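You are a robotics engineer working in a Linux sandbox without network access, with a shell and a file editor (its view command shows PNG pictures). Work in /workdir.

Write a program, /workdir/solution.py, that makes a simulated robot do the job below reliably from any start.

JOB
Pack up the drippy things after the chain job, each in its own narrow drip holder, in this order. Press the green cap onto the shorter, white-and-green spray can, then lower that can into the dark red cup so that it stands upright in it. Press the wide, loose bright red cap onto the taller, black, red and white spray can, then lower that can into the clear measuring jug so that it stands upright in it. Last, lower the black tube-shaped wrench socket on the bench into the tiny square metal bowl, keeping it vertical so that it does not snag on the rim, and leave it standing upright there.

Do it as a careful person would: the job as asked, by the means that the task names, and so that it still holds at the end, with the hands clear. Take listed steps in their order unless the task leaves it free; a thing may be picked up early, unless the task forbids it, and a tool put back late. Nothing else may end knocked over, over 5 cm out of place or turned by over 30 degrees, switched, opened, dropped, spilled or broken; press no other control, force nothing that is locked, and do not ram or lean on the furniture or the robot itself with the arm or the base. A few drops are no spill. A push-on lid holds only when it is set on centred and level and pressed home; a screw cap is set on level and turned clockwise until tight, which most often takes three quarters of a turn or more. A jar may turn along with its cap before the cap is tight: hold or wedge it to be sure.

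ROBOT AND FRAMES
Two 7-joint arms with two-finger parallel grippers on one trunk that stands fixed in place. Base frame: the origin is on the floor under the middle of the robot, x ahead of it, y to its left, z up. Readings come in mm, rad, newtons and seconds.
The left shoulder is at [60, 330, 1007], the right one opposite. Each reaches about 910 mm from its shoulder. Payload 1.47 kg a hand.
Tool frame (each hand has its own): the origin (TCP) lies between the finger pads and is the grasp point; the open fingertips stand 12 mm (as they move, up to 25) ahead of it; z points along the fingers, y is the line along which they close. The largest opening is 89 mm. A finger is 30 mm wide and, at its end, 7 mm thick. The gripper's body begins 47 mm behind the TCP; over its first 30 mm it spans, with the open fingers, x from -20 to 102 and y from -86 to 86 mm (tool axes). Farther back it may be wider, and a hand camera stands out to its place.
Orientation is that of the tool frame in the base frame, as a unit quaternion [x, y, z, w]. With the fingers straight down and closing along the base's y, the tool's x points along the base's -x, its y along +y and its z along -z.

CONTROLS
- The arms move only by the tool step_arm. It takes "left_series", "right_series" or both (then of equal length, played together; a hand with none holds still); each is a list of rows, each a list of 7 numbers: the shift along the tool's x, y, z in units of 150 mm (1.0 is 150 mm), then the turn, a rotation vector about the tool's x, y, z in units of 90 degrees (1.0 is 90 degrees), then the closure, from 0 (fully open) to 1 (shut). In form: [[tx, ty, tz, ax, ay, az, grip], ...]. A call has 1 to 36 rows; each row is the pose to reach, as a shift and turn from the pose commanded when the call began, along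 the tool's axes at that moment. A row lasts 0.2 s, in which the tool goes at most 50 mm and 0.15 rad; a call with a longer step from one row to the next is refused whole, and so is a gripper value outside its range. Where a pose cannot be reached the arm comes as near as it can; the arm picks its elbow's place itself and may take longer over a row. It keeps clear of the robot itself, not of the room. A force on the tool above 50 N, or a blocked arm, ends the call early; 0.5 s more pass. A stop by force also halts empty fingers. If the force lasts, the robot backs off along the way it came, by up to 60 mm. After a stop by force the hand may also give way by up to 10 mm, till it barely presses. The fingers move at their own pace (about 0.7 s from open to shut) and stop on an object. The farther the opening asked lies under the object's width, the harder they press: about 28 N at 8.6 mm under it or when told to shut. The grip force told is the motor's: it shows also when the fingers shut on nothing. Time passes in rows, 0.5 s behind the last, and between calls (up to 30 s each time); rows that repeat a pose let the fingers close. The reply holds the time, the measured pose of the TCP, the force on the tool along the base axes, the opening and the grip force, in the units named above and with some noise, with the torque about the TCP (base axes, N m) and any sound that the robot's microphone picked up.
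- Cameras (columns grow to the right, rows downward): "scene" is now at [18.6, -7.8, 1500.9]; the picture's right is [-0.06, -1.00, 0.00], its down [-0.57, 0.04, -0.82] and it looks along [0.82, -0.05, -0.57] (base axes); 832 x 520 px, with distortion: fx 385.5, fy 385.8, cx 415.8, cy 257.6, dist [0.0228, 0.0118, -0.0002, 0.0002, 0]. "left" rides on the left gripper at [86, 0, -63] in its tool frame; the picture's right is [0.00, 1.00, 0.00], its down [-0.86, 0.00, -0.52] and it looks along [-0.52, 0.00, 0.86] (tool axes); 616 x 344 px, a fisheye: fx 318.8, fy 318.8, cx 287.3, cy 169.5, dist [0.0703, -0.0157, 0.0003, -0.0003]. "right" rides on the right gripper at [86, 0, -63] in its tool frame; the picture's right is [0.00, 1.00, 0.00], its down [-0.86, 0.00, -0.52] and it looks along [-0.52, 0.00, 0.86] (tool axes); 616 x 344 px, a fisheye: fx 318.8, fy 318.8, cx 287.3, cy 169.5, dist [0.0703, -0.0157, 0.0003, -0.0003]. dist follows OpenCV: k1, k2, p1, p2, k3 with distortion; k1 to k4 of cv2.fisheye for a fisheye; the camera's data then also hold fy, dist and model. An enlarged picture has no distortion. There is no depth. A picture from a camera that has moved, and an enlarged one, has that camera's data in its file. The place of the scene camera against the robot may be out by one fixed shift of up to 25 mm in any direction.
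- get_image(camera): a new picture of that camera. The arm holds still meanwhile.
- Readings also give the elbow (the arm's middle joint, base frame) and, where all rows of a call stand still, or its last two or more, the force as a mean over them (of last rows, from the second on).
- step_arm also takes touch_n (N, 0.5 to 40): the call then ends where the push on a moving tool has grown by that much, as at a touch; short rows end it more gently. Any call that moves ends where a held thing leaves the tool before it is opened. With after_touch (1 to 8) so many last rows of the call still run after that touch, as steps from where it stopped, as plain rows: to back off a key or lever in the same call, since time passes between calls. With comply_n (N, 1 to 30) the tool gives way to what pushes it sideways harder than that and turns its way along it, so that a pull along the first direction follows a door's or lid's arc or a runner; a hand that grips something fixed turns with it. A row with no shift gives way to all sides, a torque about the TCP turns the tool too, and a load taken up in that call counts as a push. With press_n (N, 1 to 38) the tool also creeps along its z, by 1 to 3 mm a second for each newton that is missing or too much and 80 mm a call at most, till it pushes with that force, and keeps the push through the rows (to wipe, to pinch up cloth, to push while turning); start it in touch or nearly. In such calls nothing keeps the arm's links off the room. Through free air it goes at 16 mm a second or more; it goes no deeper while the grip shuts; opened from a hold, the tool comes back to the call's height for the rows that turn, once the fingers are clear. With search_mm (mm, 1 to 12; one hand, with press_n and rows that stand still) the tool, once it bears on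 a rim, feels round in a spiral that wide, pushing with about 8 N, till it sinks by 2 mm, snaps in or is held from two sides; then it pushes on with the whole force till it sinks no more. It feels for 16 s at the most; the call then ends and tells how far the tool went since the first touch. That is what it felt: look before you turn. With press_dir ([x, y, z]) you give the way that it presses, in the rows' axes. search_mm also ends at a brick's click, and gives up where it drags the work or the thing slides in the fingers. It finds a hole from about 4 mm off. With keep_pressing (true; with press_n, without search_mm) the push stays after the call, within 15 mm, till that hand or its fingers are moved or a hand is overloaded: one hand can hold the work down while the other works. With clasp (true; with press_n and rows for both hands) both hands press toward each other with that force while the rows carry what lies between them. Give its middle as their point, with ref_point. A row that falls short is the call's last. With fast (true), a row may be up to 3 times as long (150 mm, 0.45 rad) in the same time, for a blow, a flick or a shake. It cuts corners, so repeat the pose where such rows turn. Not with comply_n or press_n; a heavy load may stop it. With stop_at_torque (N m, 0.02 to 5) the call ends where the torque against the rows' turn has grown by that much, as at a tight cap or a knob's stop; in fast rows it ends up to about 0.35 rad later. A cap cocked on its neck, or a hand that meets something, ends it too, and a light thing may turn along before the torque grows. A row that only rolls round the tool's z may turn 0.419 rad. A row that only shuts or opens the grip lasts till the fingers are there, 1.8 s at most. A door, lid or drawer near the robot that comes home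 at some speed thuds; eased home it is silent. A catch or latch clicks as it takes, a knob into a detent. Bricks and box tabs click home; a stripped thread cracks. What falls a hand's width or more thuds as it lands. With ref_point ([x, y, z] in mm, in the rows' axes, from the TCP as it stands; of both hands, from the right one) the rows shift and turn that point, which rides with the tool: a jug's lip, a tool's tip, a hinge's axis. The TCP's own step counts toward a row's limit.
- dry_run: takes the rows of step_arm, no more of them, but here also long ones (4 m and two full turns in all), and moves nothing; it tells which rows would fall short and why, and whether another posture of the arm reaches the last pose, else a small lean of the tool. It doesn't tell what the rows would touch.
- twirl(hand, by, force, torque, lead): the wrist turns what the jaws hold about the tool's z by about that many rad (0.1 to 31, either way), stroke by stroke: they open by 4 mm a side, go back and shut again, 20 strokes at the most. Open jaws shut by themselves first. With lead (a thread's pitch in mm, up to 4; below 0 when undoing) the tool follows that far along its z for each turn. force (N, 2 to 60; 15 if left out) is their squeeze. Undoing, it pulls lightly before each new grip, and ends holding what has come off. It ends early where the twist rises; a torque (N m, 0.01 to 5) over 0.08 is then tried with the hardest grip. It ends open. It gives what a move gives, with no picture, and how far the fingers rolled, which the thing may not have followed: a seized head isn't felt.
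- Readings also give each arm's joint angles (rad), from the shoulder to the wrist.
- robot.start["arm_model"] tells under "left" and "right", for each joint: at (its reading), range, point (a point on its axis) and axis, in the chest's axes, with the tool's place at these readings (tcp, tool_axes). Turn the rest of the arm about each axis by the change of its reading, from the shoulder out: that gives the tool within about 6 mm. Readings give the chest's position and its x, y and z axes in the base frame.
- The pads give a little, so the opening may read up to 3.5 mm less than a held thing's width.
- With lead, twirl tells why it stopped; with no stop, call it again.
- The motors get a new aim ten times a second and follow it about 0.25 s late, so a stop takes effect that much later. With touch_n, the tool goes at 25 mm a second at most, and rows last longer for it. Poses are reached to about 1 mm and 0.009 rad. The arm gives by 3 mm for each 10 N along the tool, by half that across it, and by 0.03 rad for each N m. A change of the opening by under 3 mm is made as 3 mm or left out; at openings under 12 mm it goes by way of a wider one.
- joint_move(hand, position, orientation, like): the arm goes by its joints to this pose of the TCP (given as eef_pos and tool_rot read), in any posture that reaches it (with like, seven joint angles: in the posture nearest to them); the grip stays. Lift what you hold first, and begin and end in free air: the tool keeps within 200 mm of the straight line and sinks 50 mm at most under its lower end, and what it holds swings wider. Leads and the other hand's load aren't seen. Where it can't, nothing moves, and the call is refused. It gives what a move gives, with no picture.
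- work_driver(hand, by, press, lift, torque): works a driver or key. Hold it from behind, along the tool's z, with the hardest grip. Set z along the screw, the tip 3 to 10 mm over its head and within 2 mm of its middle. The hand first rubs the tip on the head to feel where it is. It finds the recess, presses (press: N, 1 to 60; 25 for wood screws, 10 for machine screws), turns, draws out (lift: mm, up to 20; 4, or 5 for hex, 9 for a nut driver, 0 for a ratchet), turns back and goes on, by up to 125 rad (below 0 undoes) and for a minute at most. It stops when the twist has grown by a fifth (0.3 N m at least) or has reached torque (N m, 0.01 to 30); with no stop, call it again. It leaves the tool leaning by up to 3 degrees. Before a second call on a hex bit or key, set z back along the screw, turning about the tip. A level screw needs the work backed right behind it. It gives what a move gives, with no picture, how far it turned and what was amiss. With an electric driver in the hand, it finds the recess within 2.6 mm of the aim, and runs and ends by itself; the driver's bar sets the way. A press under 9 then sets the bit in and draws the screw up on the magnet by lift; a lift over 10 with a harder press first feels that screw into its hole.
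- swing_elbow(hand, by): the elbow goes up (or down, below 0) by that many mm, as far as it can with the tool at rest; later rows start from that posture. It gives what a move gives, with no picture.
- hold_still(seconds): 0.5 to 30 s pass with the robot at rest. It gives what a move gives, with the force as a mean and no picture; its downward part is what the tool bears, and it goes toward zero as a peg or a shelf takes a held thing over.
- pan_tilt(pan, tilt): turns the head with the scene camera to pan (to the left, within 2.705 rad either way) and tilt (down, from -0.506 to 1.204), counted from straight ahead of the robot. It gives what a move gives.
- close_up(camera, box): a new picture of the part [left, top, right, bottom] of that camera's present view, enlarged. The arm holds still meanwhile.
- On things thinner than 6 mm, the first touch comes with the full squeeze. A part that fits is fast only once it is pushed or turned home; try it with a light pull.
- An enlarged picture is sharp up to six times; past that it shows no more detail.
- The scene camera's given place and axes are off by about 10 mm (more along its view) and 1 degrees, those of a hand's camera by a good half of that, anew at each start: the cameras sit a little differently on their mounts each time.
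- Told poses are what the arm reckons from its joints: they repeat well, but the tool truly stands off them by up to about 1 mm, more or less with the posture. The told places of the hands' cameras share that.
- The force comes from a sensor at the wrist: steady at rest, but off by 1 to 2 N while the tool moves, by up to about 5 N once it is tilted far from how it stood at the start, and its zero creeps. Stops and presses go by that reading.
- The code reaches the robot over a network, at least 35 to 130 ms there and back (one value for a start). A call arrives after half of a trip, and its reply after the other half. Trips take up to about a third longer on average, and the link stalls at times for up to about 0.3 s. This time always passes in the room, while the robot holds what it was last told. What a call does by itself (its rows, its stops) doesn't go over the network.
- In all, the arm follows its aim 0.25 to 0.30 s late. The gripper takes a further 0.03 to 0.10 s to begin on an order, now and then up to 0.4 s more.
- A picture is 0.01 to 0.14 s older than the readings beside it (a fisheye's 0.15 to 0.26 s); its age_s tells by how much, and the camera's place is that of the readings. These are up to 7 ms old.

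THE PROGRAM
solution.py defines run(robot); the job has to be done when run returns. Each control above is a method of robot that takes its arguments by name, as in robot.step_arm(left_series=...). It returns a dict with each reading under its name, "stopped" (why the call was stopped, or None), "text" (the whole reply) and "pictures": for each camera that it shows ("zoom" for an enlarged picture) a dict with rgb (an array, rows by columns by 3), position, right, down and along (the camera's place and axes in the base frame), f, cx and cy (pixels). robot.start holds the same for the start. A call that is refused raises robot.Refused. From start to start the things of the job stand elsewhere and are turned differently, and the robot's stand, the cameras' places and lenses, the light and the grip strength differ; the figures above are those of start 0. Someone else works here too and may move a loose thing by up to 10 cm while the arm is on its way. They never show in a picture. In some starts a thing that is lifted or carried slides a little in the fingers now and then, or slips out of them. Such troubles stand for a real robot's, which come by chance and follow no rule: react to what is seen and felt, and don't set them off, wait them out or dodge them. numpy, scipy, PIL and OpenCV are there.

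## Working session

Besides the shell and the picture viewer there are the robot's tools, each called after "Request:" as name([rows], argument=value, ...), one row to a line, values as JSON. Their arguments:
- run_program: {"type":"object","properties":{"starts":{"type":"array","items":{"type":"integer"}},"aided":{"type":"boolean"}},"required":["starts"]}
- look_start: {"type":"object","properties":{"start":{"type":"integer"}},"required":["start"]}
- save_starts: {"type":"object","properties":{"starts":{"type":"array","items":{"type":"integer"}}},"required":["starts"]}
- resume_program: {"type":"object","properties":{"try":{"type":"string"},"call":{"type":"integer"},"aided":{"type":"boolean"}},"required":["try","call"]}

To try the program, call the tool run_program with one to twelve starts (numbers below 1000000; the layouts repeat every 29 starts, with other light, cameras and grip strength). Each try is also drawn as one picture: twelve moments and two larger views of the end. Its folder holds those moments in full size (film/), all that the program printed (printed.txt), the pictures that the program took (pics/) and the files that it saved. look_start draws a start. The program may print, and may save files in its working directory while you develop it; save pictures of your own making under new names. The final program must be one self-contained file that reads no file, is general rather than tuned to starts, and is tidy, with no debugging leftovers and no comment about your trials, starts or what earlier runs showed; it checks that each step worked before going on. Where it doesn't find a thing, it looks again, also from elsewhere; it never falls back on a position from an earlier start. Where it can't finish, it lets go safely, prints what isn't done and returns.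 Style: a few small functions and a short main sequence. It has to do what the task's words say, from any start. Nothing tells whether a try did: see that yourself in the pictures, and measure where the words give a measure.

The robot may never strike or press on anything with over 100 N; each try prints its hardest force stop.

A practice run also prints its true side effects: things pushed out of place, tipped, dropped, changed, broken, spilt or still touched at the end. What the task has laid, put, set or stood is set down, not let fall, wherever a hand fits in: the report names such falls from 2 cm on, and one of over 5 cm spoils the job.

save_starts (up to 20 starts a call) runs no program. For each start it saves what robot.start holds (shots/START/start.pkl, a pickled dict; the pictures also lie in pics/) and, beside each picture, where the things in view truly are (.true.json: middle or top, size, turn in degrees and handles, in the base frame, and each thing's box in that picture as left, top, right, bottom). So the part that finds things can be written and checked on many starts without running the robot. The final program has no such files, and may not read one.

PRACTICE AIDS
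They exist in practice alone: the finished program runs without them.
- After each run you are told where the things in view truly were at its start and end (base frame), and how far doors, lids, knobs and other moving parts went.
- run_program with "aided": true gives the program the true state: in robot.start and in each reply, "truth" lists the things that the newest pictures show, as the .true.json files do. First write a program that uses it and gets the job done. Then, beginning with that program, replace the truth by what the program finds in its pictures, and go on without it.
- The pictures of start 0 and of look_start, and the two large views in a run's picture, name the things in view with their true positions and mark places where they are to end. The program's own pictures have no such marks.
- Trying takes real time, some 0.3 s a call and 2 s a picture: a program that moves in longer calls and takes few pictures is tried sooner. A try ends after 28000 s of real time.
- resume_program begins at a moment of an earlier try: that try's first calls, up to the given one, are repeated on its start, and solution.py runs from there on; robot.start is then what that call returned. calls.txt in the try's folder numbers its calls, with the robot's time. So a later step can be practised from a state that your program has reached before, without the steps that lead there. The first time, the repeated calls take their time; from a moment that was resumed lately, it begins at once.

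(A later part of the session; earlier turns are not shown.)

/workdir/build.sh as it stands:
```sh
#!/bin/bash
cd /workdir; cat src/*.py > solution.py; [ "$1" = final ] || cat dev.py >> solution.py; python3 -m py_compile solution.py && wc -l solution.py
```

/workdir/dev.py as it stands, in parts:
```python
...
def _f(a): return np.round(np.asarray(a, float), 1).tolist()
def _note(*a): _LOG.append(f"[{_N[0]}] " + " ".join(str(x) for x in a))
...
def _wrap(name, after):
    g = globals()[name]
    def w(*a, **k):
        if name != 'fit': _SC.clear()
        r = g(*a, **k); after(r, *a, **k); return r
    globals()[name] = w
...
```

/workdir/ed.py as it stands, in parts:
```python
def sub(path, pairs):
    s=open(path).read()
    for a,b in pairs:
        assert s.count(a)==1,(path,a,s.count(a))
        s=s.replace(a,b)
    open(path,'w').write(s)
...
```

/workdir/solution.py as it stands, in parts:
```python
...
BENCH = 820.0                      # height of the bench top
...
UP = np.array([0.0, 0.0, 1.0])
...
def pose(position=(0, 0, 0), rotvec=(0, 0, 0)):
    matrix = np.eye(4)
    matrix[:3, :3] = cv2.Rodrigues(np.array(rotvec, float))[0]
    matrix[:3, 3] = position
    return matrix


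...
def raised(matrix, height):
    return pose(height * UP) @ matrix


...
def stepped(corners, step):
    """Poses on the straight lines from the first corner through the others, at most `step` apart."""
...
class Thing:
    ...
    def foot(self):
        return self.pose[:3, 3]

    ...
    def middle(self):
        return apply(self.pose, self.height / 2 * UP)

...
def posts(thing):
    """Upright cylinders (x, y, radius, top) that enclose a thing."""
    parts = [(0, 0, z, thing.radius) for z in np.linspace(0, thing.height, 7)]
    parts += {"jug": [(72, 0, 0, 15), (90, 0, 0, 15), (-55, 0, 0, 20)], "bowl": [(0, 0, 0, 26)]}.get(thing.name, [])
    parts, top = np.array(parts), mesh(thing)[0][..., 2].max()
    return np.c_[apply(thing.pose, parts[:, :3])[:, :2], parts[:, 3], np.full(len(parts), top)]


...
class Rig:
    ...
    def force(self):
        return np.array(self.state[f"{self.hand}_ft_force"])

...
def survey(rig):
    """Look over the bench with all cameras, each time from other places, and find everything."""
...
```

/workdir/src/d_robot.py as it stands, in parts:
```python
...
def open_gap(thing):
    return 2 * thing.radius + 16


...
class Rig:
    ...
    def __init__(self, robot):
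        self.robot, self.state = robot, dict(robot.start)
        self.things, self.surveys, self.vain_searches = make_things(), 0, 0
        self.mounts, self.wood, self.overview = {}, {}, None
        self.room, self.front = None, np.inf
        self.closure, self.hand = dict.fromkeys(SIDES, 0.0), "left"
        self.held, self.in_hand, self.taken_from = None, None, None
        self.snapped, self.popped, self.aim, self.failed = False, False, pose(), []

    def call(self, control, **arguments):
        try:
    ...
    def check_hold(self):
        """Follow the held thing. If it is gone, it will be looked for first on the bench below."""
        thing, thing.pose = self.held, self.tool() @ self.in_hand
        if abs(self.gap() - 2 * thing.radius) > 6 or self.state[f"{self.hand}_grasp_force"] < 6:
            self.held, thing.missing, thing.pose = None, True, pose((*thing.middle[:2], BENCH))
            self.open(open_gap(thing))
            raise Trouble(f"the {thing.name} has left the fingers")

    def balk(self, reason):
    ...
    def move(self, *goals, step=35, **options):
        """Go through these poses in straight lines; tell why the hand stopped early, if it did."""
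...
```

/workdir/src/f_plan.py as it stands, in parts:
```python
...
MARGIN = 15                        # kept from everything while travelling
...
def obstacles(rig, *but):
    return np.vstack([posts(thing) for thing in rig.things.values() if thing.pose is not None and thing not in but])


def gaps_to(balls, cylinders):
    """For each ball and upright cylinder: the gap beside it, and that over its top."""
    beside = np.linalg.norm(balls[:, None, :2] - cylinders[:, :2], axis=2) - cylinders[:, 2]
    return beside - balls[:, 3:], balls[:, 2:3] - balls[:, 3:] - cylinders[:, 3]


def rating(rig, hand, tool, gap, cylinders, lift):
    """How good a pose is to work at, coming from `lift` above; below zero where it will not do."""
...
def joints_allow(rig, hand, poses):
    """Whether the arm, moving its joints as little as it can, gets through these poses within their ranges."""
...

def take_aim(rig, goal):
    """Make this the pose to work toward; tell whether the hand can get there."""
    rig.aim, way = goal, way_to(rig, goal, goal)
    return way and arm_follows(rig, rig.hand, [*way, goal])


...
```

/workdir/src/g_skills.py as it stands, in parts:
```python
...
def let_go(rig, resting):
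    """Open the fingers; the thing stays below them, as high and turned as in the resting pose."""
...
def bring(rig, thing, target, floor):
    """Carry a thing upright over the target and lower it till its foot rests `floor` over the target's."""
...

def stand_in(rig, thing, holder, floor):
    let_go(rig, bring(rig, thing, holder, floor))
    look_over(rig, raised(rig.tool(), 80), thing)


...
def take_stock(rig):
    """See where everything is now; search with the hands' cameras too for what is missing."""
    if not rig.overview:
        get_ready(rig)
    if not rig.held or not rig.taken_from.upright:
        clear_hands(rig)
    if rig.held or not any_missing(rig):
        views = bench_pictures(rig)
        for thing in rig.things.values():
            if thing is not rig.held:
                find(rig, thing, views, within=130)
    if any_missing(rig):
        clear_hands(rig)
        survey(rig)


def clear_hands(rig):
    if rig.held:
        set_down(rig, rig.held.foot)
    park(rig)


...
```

View /workdir/runs/029_start205/film.png

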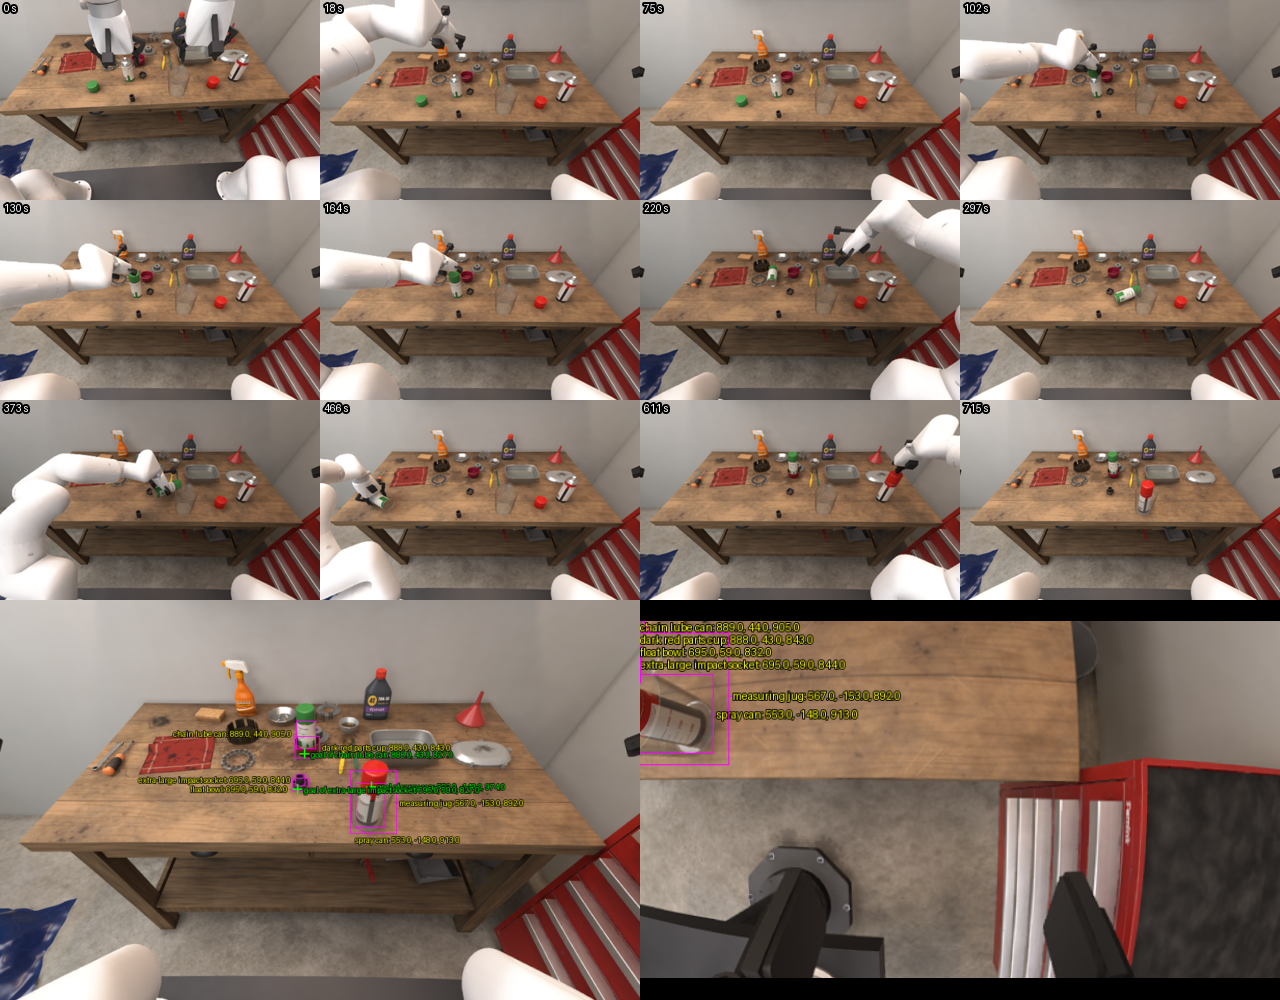

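View /workdir/runs/029_start211/film.png

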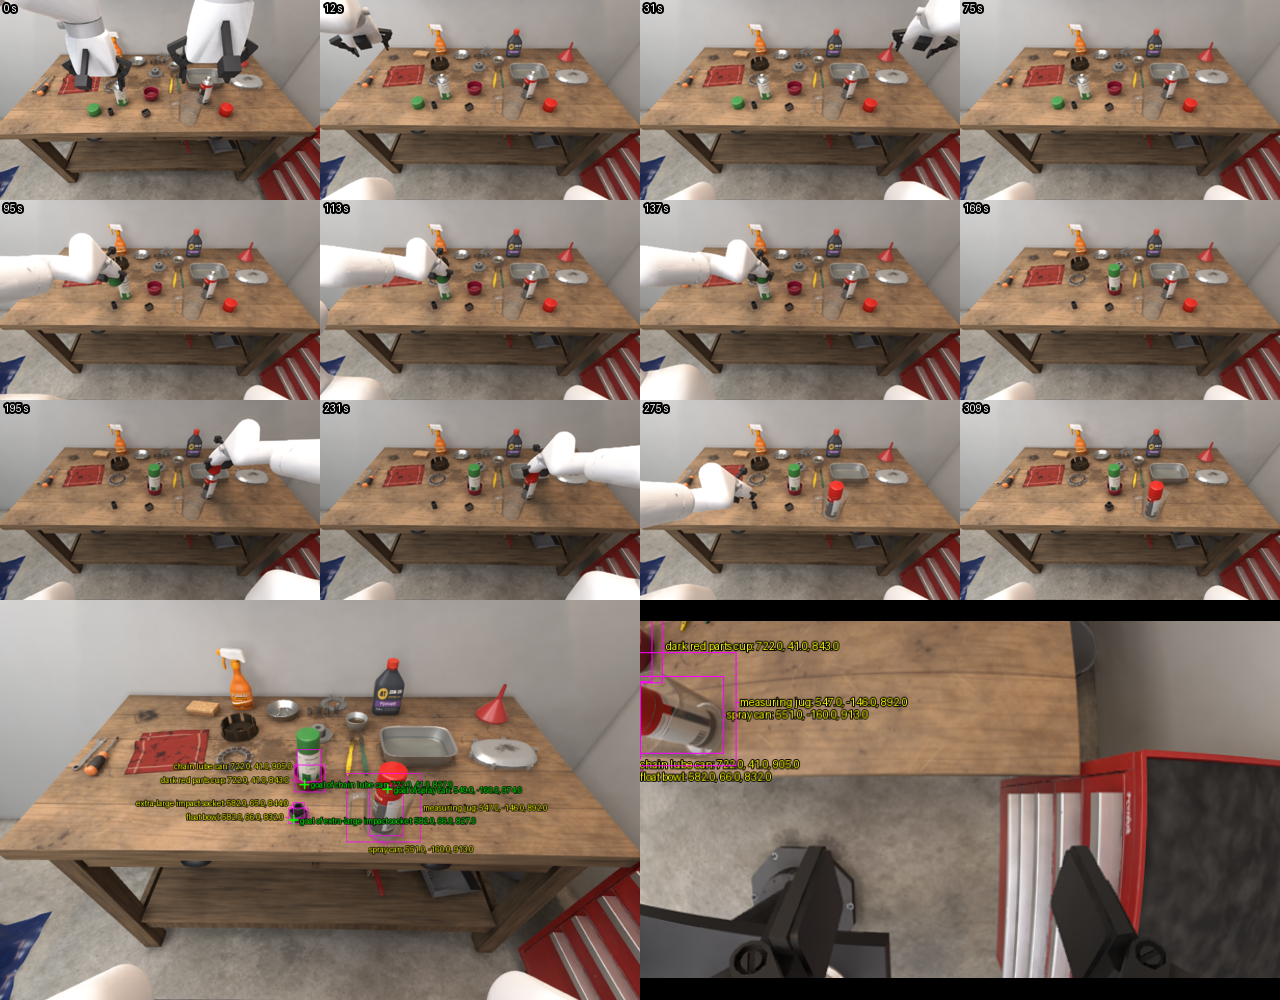

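```bash
cd /workdir && ls runs/029_start205/pics | grep png | sed -n 28,62p | tr '\n' ' '; cat pc.py; cat t31.py | head -40; cat dev.py
```

```text
092_zoom.png 098_left.png 099_zoom.png 102_left.png 103_zoom.png 109_left.png 110_zoom.png 116_zoom.png 117_zoom.png 118_zoom.png 125_left.png 126_zoom.png 130_left.png 131_zoom.png 136_left.png 137_zoom.png 142_left.png 143_zoom.png 150_zoom.png 151_zoom.png 152_zoom.png 155_left.png 158_left.png 162_left.png 165_left.png 171_right.png 174_right.png 177_right.png 181_right.png 190_left.png 191_zoom.png 194_left.png 195_zoom.png 201_left.png 202_zoom.png # montage of the pictures taken at these calls: pc.py RUN n n n
from rp import *
S=shots(sys.argv[1]); ims=[]
for n in map(int,sys.argv[2:]):
    s=min(S,key=lambda s:abs(s.n-n)); im=cv2.imread(s.file); k=min(616/im.shape[1],400/im.shape[0]); im=cv2.resize(im,None,fx=k,fy=k)
    c=np.zeros((400,616,3),np.uint8); c[:im.shape[0],:im.shape[1]]=im; cv2.putText(c,str(s.n),(5,20),0,.7,(0,255,255),2); ims.append(c)
sheet(ims,2)
from rp import *
d=sys.argv[1]; S=shots(d); M,W=calib(d,S); ims=[]
for s in S:
    if s.n in map(int,sys.argv[2:]):
        v=view_of(s,M,W); im=np.ascontiguousarray(v.data['rgb'][...,::-1]).astype(float); im[v.free==0]=im[v.free==0]*0.6+np.array([100,0,100])*.9
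        k=min(600/im.shape[1],400/im.shape[0]); im=cv2.resize(im.clip(0,255).astype(np.uint8),None,fx=k,fy=k); c=np.zeros((400,600,3),np.uint8); c[:im.shape[0],:im.shape[1]]=im[:400,:600]; ims.append(c)
sheet(ims,2)


# ======== development logging
import pickle as _pk, time as _tm, traceback as _tb
_LOG = []
_N = [0]
def _f(a): return np.round(np.asarray(a, float), 1).tolist()
def _note(*a): _LOG.append(f"[{_N[0]}] " + " ".join(str(x) for x in a))
class _Spy:
    def __init__(s, r): s._r, s.start, s.Refused, s.rec, s.truth = r, r.start, r.Refused, [], {}
    def __getattr__(s, name):
        def f(**k):
            o = getattr(s._r, name)(**k); _N[0] += 1
            s.rec.append((name, k, {a: ({c: {x: y for x, y in p.items() if x != 'rgb'} for c, p in b.items()} if a == 'pictures' else b) for a, b in o.items()}))
            for t in o.get('truth', []):
                key = t['name'] + (str(int(t['size'][2])) if t['name'] == 'lid' else '')
                if key[:3] in ('cha', 'spr', 'lid', 'dar', 'mea', 'ext', 'flo'): s.truth[key] = t
            if name == 'dry_run':
                if 'fall short' in o['text']: _note('dry', o['text'][:30], o['text'].split('(')[-1][:90])
            elif o.get('stopped') or o.get('heard') or 'press_n' in k or 'short' in o['text']:
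                h = _RIG[0].hand
                _note(name, 't', o['clock'], h, o[h + '_eef_pos'], 'F', o[h + '_ft_force'], 'gap', o[h + '_finger_gap'], k.get('press_n', ''), str(o.get('stopped') or '').split(':', 1)[-1][:60], o.get('heard', ''), [l[:120] for l in o['text'].split('\n') if 'short' in l])
            return o
        return f
_RIG = [None]
_TN = {'short can': 'chain lube can', 'tall can': 'spray can', 'cup': 'dark red parts cup', 'jug': 'measuring jug', 'socket': 'extra-large impact socket', 'bowl': 'float bowl', 'green cap': 'lid46', 'red cap': 'lid51'}
def _err(th):
    t = _RIG[0].robot.truth.get(_TN[th.name])
    if not t or th.pose is None: return ''
    c = np.array(t['centre']); y = np.radians(t['yaw'])
    if t['tilt'] > 45: return f"err {_f(apply(th.pose, t['size'][2] / 2 * UP) - c)} truetilt {t['tilt']} axis {_f(th.pose[:3, 2])}"
    if th.name == 'jug': c = c - 14.5 * np.array([np.cos(y), np.sin(y), 0])
    return f"err {_f(apply(th.pose, t['size'][2] / 2 * UP) - c)} truetilt {t['tilt']}" + (f" yawerr {(np.degrees(rotvec(th.pose)[2] - y) + 180) % 360 - 180:.0f}" if th.name == 'jug' else '')
def _tilt(th): return round(float(np.degrees(np.arccos(np.clip(th.pose[2, 2], -1, 1)))), 1)
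_SC = []
def _wrap(name, after):
    g = globals()[name]
    def w(*a, **k):
        if name != 'fit': _SC.clear()
        r = g(*a, **k); after(r, *a, **k); return r
    globals()[name] = w
def _sc():
    v = [None if s is None else round(s, 2) for s in _SC]
    return v[:1] + sorted([x for x in v[1:] if x], reverse=True)[:3]
_wrap('fit', lambda r, *a, **k: _SC.append(r[0]))
_wrap('find', lambda r, rig, th, *a, **k: _note('find', th.name, 'MISSING' if th.missing else '', None if th.pose is None else (_f(th.foot), _tilt(th)), _sc(), _err(th)))
_wrap('measure_hold', lambda r, rig, v: _note('hold', rig.held.name, _sc(), 'grip', _f(np.linalg.inv(rig.in_hand)[:3, 3]), 'tilt', _tilt(rig.held), _err(rig.held)))
def _ly(t): return 'lean', _f(np.degrees(np.arctan2(t[:3, 2] @ np.cross(UP, t[:3, 1]), -t[2, 2]))), 'yaw', _f(np.degrees(np.arctan2(t[0, 1], -t[1, 1])))
_wrap('plan_grasp', lambda r, rig, th, *a: _note('plan', th.name, _f(r[1][:3, 3]), r[0], *_ly(r[1])) if r else _note('NOPLAN', th.name, len(a[0])))
_wrap('plan_seat', lambda r, rig, seats, *a: _note('seat', rig.held.name, _f(r[:3, 3]), 'up', _f(r[2, 2]), *_ly(seating_pose(rig.in_hand, r))) if r is not None else _note('NOSEAT', len(seats)))
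_init, _run = Rig.__init__, run
def _i(s, r): _RIG[0] = s; _init(s, r)
Rig.__init__ = _i
def _t(s, m=''): Exception.__init__(s, m); _note('TROUBLE', m)
Trouble.__init__ = _t
def run(robot):
    spy, t = _Spy(robot), _tm.process_time()
    try: _run(spy)
    except Exception: _note(_tb.format_exc()); raise
    finally:
        _note('cpu', round(_tm.process_time() - t))
        open('log.txt', 'w').write('\n'.join(_LOG) + '\n')
        _pk.dump(({k: v for k, v in robot.start.items() if k != 'pictures'}, spy.rec), open('rec.pkl', 'wb'))
```

```bash
cd /workdir && python3 - <<'E'
import cv2,numpy as np
d='runs/029_start205/pics/'
ims=[]
for n in ['109_left','110_zoom','136_left','137_zoom','142_left','143_zoom','151_zoom','158_left']:
    im=cv2.imread(d+n+'.png'); k=min(616/im.shape[1],344/im.shape[0]); im=cv2.resize(im,None,fx=k,fy=k)
    c=np.zeros((344,616,3),np.uint8); c[:im.shape[0],:im.shape[1]]=im; cv2.putText(c,n,(5,20),0,.7,(0,255,255),2); ims.append(c)
cv2.imwrite('my/m205.png',np.vstack([np.hstack(ims[i:i+2]) for i in range(0,8,2)]))
E
cat runs/029_start205/printed.txt; cat runs/029_start205/pics/142_left.json | head -c 900; echo; cat runs/029_start205/pics/136_left.json | head -c 400
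```

```text
the short can has not come along
the short can has left the fingers
{"position": [699.9, 139.4, 1137.8], "right": [-0.3429, -0.9393, -0.0007], "down": [-0.911, 0.3328, -0.2436], "along": [0.2291, -0.0831, -0.9698], "f": 318.8, "cx": 287.3, "cy": 169.5, "fy": 318.8, "dist": [0.0703, -0.0157, 0.0003, -0.0003], "model": "fisheye", "age_s": 0.243}
{"position": [686.8, 134.4, 1100.3], "right": [-0.3427, -0.9395, -0.0008], "down": [-0.9112, 0.3326, -0.2433], "along": [0.2289, -0.0827, -0.9699], "f": 318.8, "cx": 287.3, "cy": 169.5, "fy": 318.8, "dist": [0.0703, -0.0157, 0.0003, -0.0003], "model": "fisheye", "age_s": 0.231}
```

View /workdir/my/m205.png

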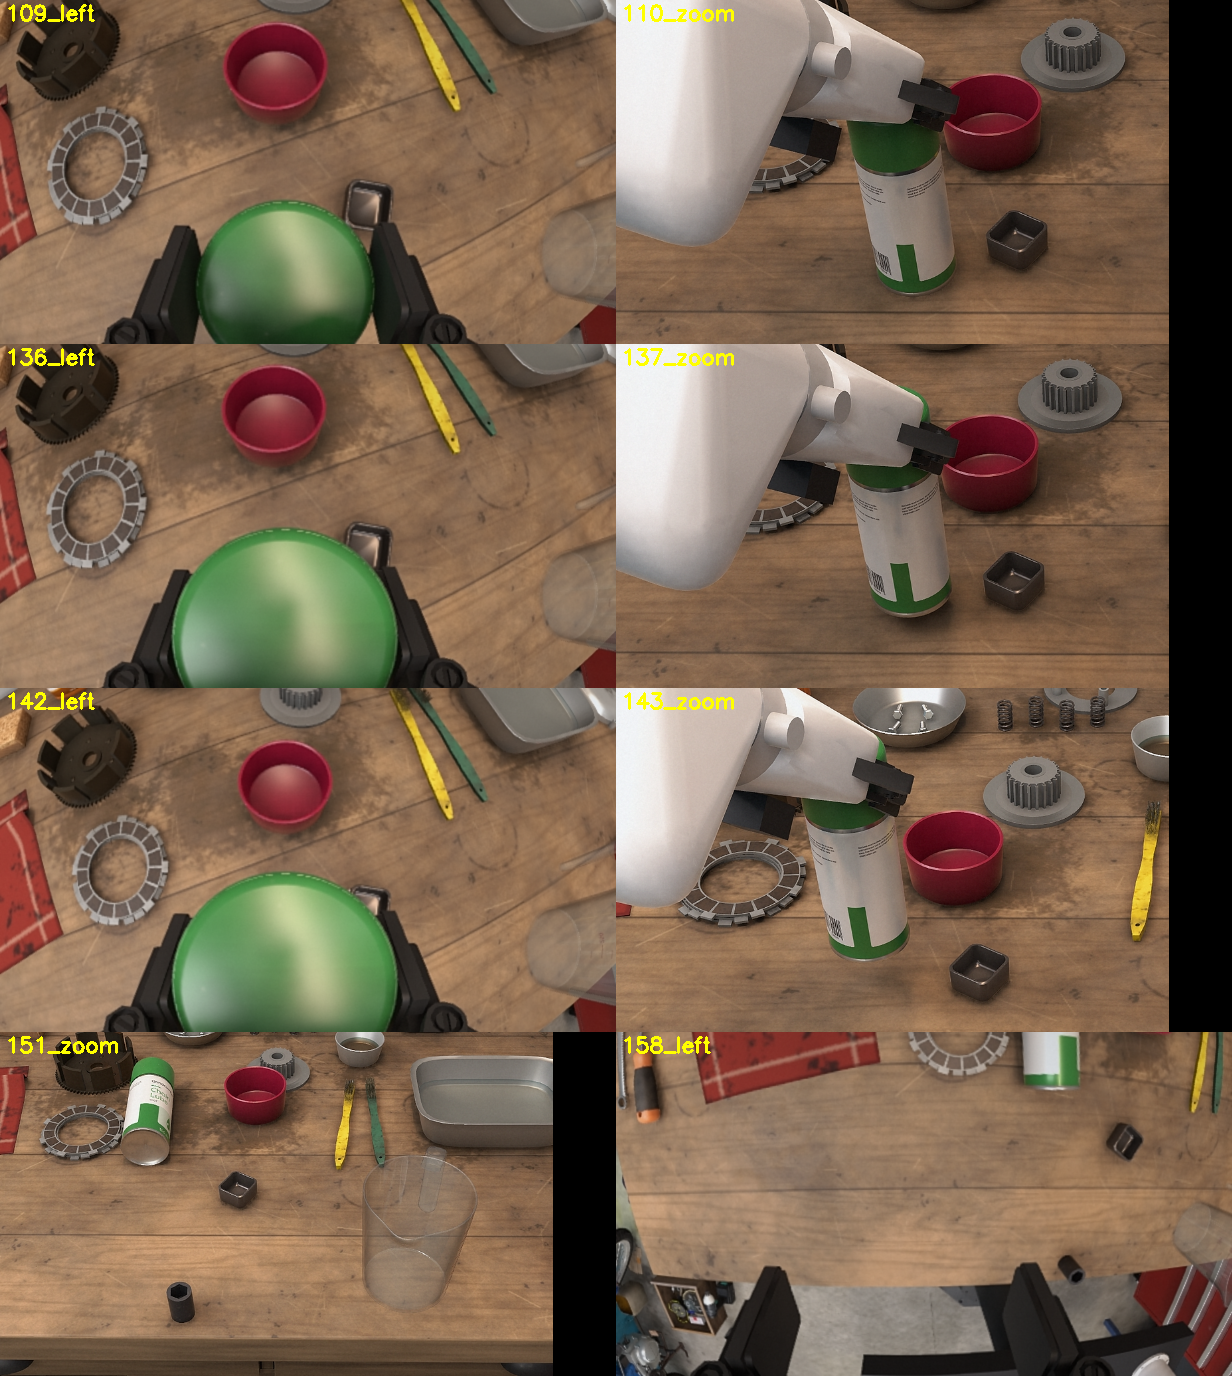

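```bash
cd /workdir && rm -rf src_v4 && cp -r src src_v4 && cp solution.py my/solution_029.py && cat ed.py && cat harness.py && cat hs.sh && python3 - <<'E'
from ed import *
sub('src/d_robot.py', [
("""        self.snapped, self.popped, self.aim, self.failed = False, False, pose(), []
""", """        self.snapped, self.popped, self.aim, self.failed = False, False, pose(), []
        self.before_fall, self.knocks = {}, {}
"""),
("""            self.held, thing.missing, thing.pose = None, True, pose((*thing.middle[:2], BENCH))
""", """            self.held, thing.missing, thing.pose = None, True, pose((*thing.middle[:2], BENCH))
            self.before_fall = {other: other.foot.copy() for other in self.things.values()
                                if not (other.grip or other.missing)}
"""),
])
sub('src/f_plan.py', [
("""def take_aim(rig, goal):
""", """def plan_slide(rig, holder, wanted):
    \"\"\"As much of the wanted shift as there is room for, for the holder and for the hand over it.\"\"\"
    cylinders, shift = obstacles(rig, rig.held, holder), pose()

    def room(step):
        return gaps_to(posts(replace(holder, pose=step @ holder.pose))[:, [0, 1, 3, 2]], cylinders)[0].min()

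    for step in stepped([pose(), pose(wanted)], 5):
        tool = step @ rig.tool()
        rated = rating(rig, rig.hand, tool, open_gap(rig.held), cylinders, MARGIN)
        if rated == -np.inf or room(step) < min(MARGIN, room(shift)) or not joints_allow(rig, rig.hand, [tool]):
            break
        shift = step
    return shift[:3, 3]


def take_aim(rig, goal):
"""),
])
sub('src/g_skills.py', [
("""def stand_in(rig, thing, holder, floor):
    let_go(rig, bring(rig, thing, holder, floor))
""", """def slide_back(rig, holder):
    \"\"\"Draw a holder that a falling thing has knocked away back to its place, by the thing that is held in it.\"\"\"
    shift, start = plan_slide(rig, holder, -rig.knocks.pop(holder)), raised(rig.tool(), 2)
    play = shift / (np.linalg.norm(shift) + 1) * (holder.profile[0][1] - rig.held.radius - 2)
    rig.move(start, pose(shift + play) @ start, step=5, touch_n=5)
    rig.move(pose(-play) @ rig.tool(), pose(-play - 6 * UP) @ rig.tool(), step=3, touch_n=3)
    holder.pose = pose((rig.tool() - start)[:3, 3] * (1, 1, 0)) @ holder.pose


def stand_in(rig, thing, holder, floor):
    resting = bring(rig, thing, holder, floor)
    if np.linalg.norm(rig.knocks.get(holder, 0)) > 35:
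        slide_back(rig, holder)
    let_go(rig, resting)
"""),
("""        clear_hands(rig)
        survey(rig)
""", """        clear_hands(rig)
        survey(rig)
    while rig.before_fall:
        holder, place = rig.before_fall.popitem()
        rig.knocks[holder] = rig.knocks.get(holder, 0) + (holder.foot - place) * (1, 1, 0)
"""),
])
E
./build.sh; awk 'length>120' src/*.py
```

```text
def sub(path, pairs):
    s=open(path).read()
    for a,b in pairs:
        assert s.count(a)==1,(path,a,s.count(a))
        s=s.replace(a,b)
    open(path,'w').write(s)
def between(path,a,b,new):
    s=open(path).read(); i=s.index(a); j=s.index(b,i) if b else len(s)
    open(path,'w').write(s[:i]+new+s[j:])

# ======== test harness: tilt and release things after their first pick
import zlib as _z
ROUNDS = 22
_pick, _done = pick, set()
def pick(rig, thing, hand, take):
    _pick(rig, thing, hand, take)
    rng = np.random.default_rng(_z.crc32((str(rig.robot.start['left_eef_pos']) + thing.name).encode()) + SEED)
    if thing.name in _done or thing.name not in DROP: return
    _done.add(thing.name)
    seats = free_seats(rig, thing, thing.foot)[0]
    places = list({tuple(s[:3, 3]) for s in seats}); places.sort(key=lambda p: apart(np.array(p), (thing.foot + (620, 0, 0)) / 2 + 0.3 * (thing.foot - (620, 0, 0))))
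    cyl = obstacles(rig, thing)
    for trial in range(600):
        p = np.array(places[rng.integers(min(len(places), 3 + trial // 8))]); a = rng.uniform(0, 2 * np.pi)
        way = np.array([np.cos(a), np.sin(a), 0]); tilt = np.radians(DROP[thing.name])
        end = replace(thing, pose=headed(p, np.degrees(a)) @ lying(thing) @ pose(thing.height / 2 * UP * (thing.height > 100) * 1.3))
        if gaps_to(np.c_[posts(end)[:, :2], np.zeros(7), np.full(7, thing.radius)], cyl)[0].min() < 12 or end.top[0] < rig.front + 20 or end.top[0] > 800: continue
        goal = pose(p, tilt * np.cross(UP, way)) @ pose(-thing.foot) @ thing.pose
        low = mesh(replace(thing, pose=goal))[0][..., 2].min()
        tool = raised(goal, BENCH + 4 - low) @ np.linalg.inv(rig.in_hand)
        b = body_balls(rig.hand, tool, open_gap(thing)); tool = raised(tool, max(0, BENCH + 10 - min(b[:, 2] - b[:, 3])))
        if rating(rig, rig.hand, tool, open_gap(thing), cyl, 60) < -15: continue
        w = way_to(rig, tool, tool)
        if w and arm_follows(rig, rig.hand, [*w, tool]):
            _note('HARNESS drop', thing.name, _f(p), 'toward', round(np.degrees(a)))
            rig.glide(*w); rig.move(tool, step=10, touch_n=5)
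            rig.open(89); raise RuntimeError('not noticed')
    _note('HARNESS no way', thing.name)
#!/bin/bash
for d in /workdir/runs/$1*; do echo == $(basename $d) $(tail -1 $d/log.txt); grep -E "HARNESS|TROUBLE|(plan|seat) ($2)|NOPLAN|NOSEAT|MISSING| dry |Error" $d/log.txt | cut -c1-120 | grep -vE "9(6[89]|7[0-9])\.[0-9]\] .* lean|99[23]\.[0-9]\] .* lean|82[34].0\] up" | uniq -f1 | head -${3:-16}; done
1356 solution.py
```

```bash
cd /workdir && cat > harness2.py <<'E'

# ======== test harness: pretend that each holder was knocked
import zlib as _z
_stand_in, _did = stand_in, set()
_wrap('plan_slide', lambda r, rig, h, w: _note('SLIDE', h.name, 'from', _f(h.foot), 'wanted', _f(w), 'planned', _f(r)))
_wrap('slide_back', lambda r, rig, h: _note('SLID', h.name, 'to', _f(h.foot), 'F', _f(rig.force())))
def stand_in(rig, thing, holder, floor):
    if holder not in _did:
        _did.add(holder)
        rng = np.random.default_rng(_z.crc32((str(rig.robot.start['left_eef_pos']) + holder.name).encode()))
        a = rng.uniform(-1.6, 1.6) + (np.pi if holder.foot[0] < 620 else 0)
        rig.knocks[holder] = rng.uniform(55, 95) * np.array([np.cos(a), np.sin(a), 0])
    _stand_in(rig, thing, holder, floor)
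E
./build.sh && cat harness2.py >> solution.py && python3 -m py_compile solution.py
```

```text
1356 solution.py
```

Request:
run_program(starts=[0,2,3,5,7,13], aided=true)

```text
start 0: the program ran to its end; ended at 356 s after 255 calls; force stops 0; side effects: float bowl was pushed out of place; jug was pushed out of place; red cup was pushed out of place; picture: runs/030_start0/film.png
truly, at the start (base frame, mm): chain lube can middle [652.0, 153.0, 901.0], turned 60.0 degrees; dark red parts cup middle [795.0, 74.0, 843.0], turned -77.0 degrees; spray can middle [671.0, -512.0, 909.0], turned -25.0 degrees; measuring jug middle [601.0, -143.0, 892.0], turned -105.0 degrees; extra-large impact socket middle [563.0, 190.0, 840.0], turned -53.0 degrees; float bowl middle [651.0, 15.0, 832.0], turned 157.0 degrees
truly, at the end (base frame, mm): chain lube can middle [771.0, -9.0, 905.0], turned 61.0 degrees; dark red parts cup middle [771.0, -10.0, 843.0], turned -74.0 degrees; spray can middle [678.0, -154.0, 913.0], turned 15.0 degrees; measuring jug middle [673.0, -167.0, 892.0], turned -114.0 degrees; extra-large impact socket middle [591.0, 57.0, 844.0], turned -73.0 degrees; float bowl middle [593.0, 54.0, 832.0], turned 174.0 degrees
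truly, parts that move: left workbench drawer slides from 0 (shut) to 545 (open) mm: 0 at the start, 0 to 0 on the way, 0 at the end; right workbench drawer slides from 0 (shut) to 545 (open) mm: 0 at the start, 0 to 0 on the way, 0 at the end

start 2: the program ran to its end; ended at 345 s after 253 calls; force stops 0; side effects: jug was pushed out of place; red cup was pushed out of place; float bowl was pushed out of place; picture: runs/030_start2/film.png
truly, at the start (base frame, mm): chain lube can middle [678.0, 142.0, 901.0], turned 93.0 degrees; dark red parts cup middle [838.0, 90.0, 843.0], turned 134.0 degrees; spray can middle [639.0, -520.0, 909.0], turned 51.0 degrees; measuring jug middle [567.0, -153.0, 892.0], turned -20.0 degrees; extra-large impact socket middle [502.0, 112.0, 840.0], turned 66.0 degrees; float bowl middle [695.0, 59.0, 832.0], turned -31.0 degrees; lid middle [590.0, -370.0, 846.0], turned 0.0 degrees
truly, at the end (base frame, mm): chain lube can middle [783.0, 73.0, 905.0], turned 94.0 degrees; dark red parts cup middle [783.0, 74.0, 843.0], turned 139.0 degrees; spray can middle [555.0, -232.0, 913.0], turned 91.0 degrees; measuring jug middle [567.0, -235.0, 892.0], turned -11.0 degrees; extra-large impact socket middle [613.0, 73.0, 844.0], turned 25.0 degrees; float bowl middle [616.0, 73.0, 832.0], turned -43.0 degrees; lid middle [555.0, -232.0, 997.0], turned 20.0 degrees
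truly, parts that move: right workbench drawer slides from 0 (shut) to 545 (open) mm: 0 at the start, 0 to 0 on the way, 0 at the end; left workbench drawer slides from 0 (shut) to 545 (open) mm: 0 at the start, 0 to 0 on the way, 0 at the end

start 3: the program ran to its end; ended at 416 s after 306 calls; force stops 0; side effects: jug was pushed out of place; red cup was pushed out of place; float bowl was pushed out of place; picture: runs/030_start3/film.png
truly, at the start (base frame, mm): chain lube can middle [669.0, 206.0, 901.0], turned -76.0 degrees; dark red parts cup middle [882.0, 78.0, 843.0], turned 148.0 degrees; spray can middle [594.0, -176.0, 909.0], turned -139.0 degrees; measuring jug middle [662.0, 68.0, 892.0], turned -9.0 degrees; extra-large impact socket middle [586.0, -37.0, 840.0], turned 94.0 degrees; float bowl middle [748.0, -195.0, 832.0], turned -11.0 degrees
truly, at the end (base frame, mm): chain lube can middle [840.0, 115.0, 905.0], turned -66.0 degrees; dark red parts cup middle [840.0, 116.0, 843.0], turned 147.0 degrees; spray can middle [594.0, 79.0, 913.0], turned -121.0 degrees; measuring jug middle [607.0, 77.0, 892.0], turned -10.0 degrees; extra-large impact socket middle [681.0, -260.0, 844.0], turned 44.0 degrees; float bowl middle [685.0, -260.0, 832.0], turned -24.0 degrees
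truly, parts that move: left workbench drawer slides from 0 (shut) to 545 (open) mm: 0 at the start, 0 to 0 on the way, 0 at the end; right workbench drawer slides from 0 (shut) to 545 (open) mm: 0 at the start, 0 to 0 on the way, 0 at the end
the green cap has left the fingers

start 5: the program ran to its end; ended at 438 s after 319 calls; force stops 0; side effects: red cup was pushed out of place; lubricant can/cap was dropped, not set down; picture: runs/030_start5/film.png
truly, at the start (base frame, mm): chain lube can middle [649.0, 153.0, 901.0], turned -177.0 degrees; dark red parts cup middle [688.0, 43.0, 843.0], turned 101.0 degrees; spray can middle [643.0, -524.0, 909.0], turned -127.0 degrees; measuring jug middle [574.0, -123.0, 892.0], turned -90.0 degrees; extra-large impact socket middle [574.0, 152.0, 840.0], turned -63.0 degrees; float bowl middle [620.0, 230.0, 832.0], turned 132.0 degrees
truly, at the end (base frame, mm): chain lube can middle [644.0, -27.0, 853.0], turned -132.0 degrees; dark red parts cup middle [818.0, 50.0, 843.0], turned 132.0 degrees; spray can middle [643.0, -524.0, 909.0], turned -127.0 degrees; measuring jug middle [573.0, -123.0, 892.0], turned -90.0 degrees; extra-large impact socket middle [574.0, 152.0, 840.0], turned -63.0 degrees; float bowl middle [620.0, 230.0, 832.0], turned 132.0 degrees; lid middle [590.0, -370.0, 846.0], turned 0.0 degrees
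truly, parts that move: right workbench drawer slides from 0 (shut) to 545 (open) mm: 0 at the start, 0 to 0 on the way, 0 at the end; left workbench drawer slides from 0 (shut) to 545 (open) mm: 0 at the start, 0 to 0 on the way, 0 at the end
the short can has left the fingers
the short can has left the fingers
no way to take the short can
no way to take the short can
no way to take the short can
no way to take the short can
no way to take the short can
no way to take the short can
no way to take the short can
no way to take the short can
no way to take the short can
no way to take the short can
no way to take the short can
no way to take the short can
no way to take the short can
no way to take the short can
no way to take the short can
not done: short can to cup
not done: red cap to tall can
not done: tall can to jug
not done: socket to bowl

start 7: the program ran to its end; ended at 360 s after 258 calls; force stops 0; side effects: jug was pushed out of place; red cup was pushed out of place; picture: runs/030_start7/film.png
truly, at the start (base frame, mm): chain lube can middle [580.0, 201.0, 901.0], turned 146.0 degrees; dark red parts cup middle [872.0, 112.0, 843.0], turned -82.0 degrees; spray can middle [622.0, -210.0, 909.0], turned -122.0 degrees; measuring jug middle [704.0, -45.0, 892.0], turned 0.0 degrees; extra-large impact socket middle [560.0, 391.0, 840.0], turned 64.0 degrees; float bowl middle [563.0, 81.0, 832.0], turned -77.0 degrees
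truly, at the end (base frame, mm): chain lube can middle [863.0, 21.0, 905.0], turned 144.0 degrees; dark red parts cup middle [862.0, 21.0, 843.0], turned -81.0 degrees; spray can middle [616.0, -44.0, 913.0], turned -108.0 degrees; measuring jug middle [629.0, -44.0, 892.0], turned -1.0 degrees; extra-large impact socket middle [569.0, 62.0, 844.0], turned 23.0 degrees; float bowl middle [568.0, 64.0, 832.0], turned -79.0 degrees
truly, parts that move: left workbench drawer slides from 0 (shut) to 545 (open) mm: 0 at the start, 0 to 0 on the way, 0 at the end; right workbench drawer slides from 0 (shut) to 545 (open) mm: 0 at the start, 0 to 0 on the way, 0 at the end

start 13: the program ran to its end; ended at 352 s after 275 calls; force stops 0; side effects: jug was pushed out of place; picture: runs/030_start13/film.png
truly, at the start (base frame, mm): chain lube can middle [589.0, 438.0, 901.0], turned 7.0 degrees; dark red parts cup middle [781.0, 109.0, 843.0], turned 8.0 degrees; spray can middle [697.0, -422.0, 909.0], turned -2.0 degrees; measuring jug middle [555.0, -101.0, 892.0], turned -12.0 degrees; extra-large impact socket middle [791.0, 23.0, 840.0], turned 69.0 degrees; float bowl middle [523.0, 155.0, 832.0], turned 95.0 degrees
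truly, at the end (base frame, mm): chain lube can middle [774.0, 96.0, 905.0], turned -22.0 degrees; dark red parts cup middle [774.0, 96.0, 843.0], turned 5.0 degrees; spray can middle [597.0, -74.0, 913.0], turned 40.0 degrees; measuring jug middle [612.0, -79.0, 892.0], turned -17.0 degrees; extra-large impact socket middle [791.0, 23.0, 840.0], turned 69.0 degrees; float bowl middle [523.0, 155.0, 832.0], turned 95.0 degrees
truly, parts that move: right workbench drawer slides from 0 (shut) to 545 (open) mm: 0 at the start, 0 to 0 on the way, 0 at the end; left workbench drawer slides from 0 (shut) to 545 (open) mm: 0 at the start, 0 to 0 on the way, 0 at the end
no way to take the socket
no way to take the socket
no way to take the socket
no way to take the socket
no way to take the socket
no way to take the socket
no way to take the socket
no way to take the socket
no way to take the socket
no way to take the socket
no way to take the socket
no way to take the socket
no way to take the socket
no way to take the socket
no way to take the socket
no way to take the socket
not done: socket to bowl
```

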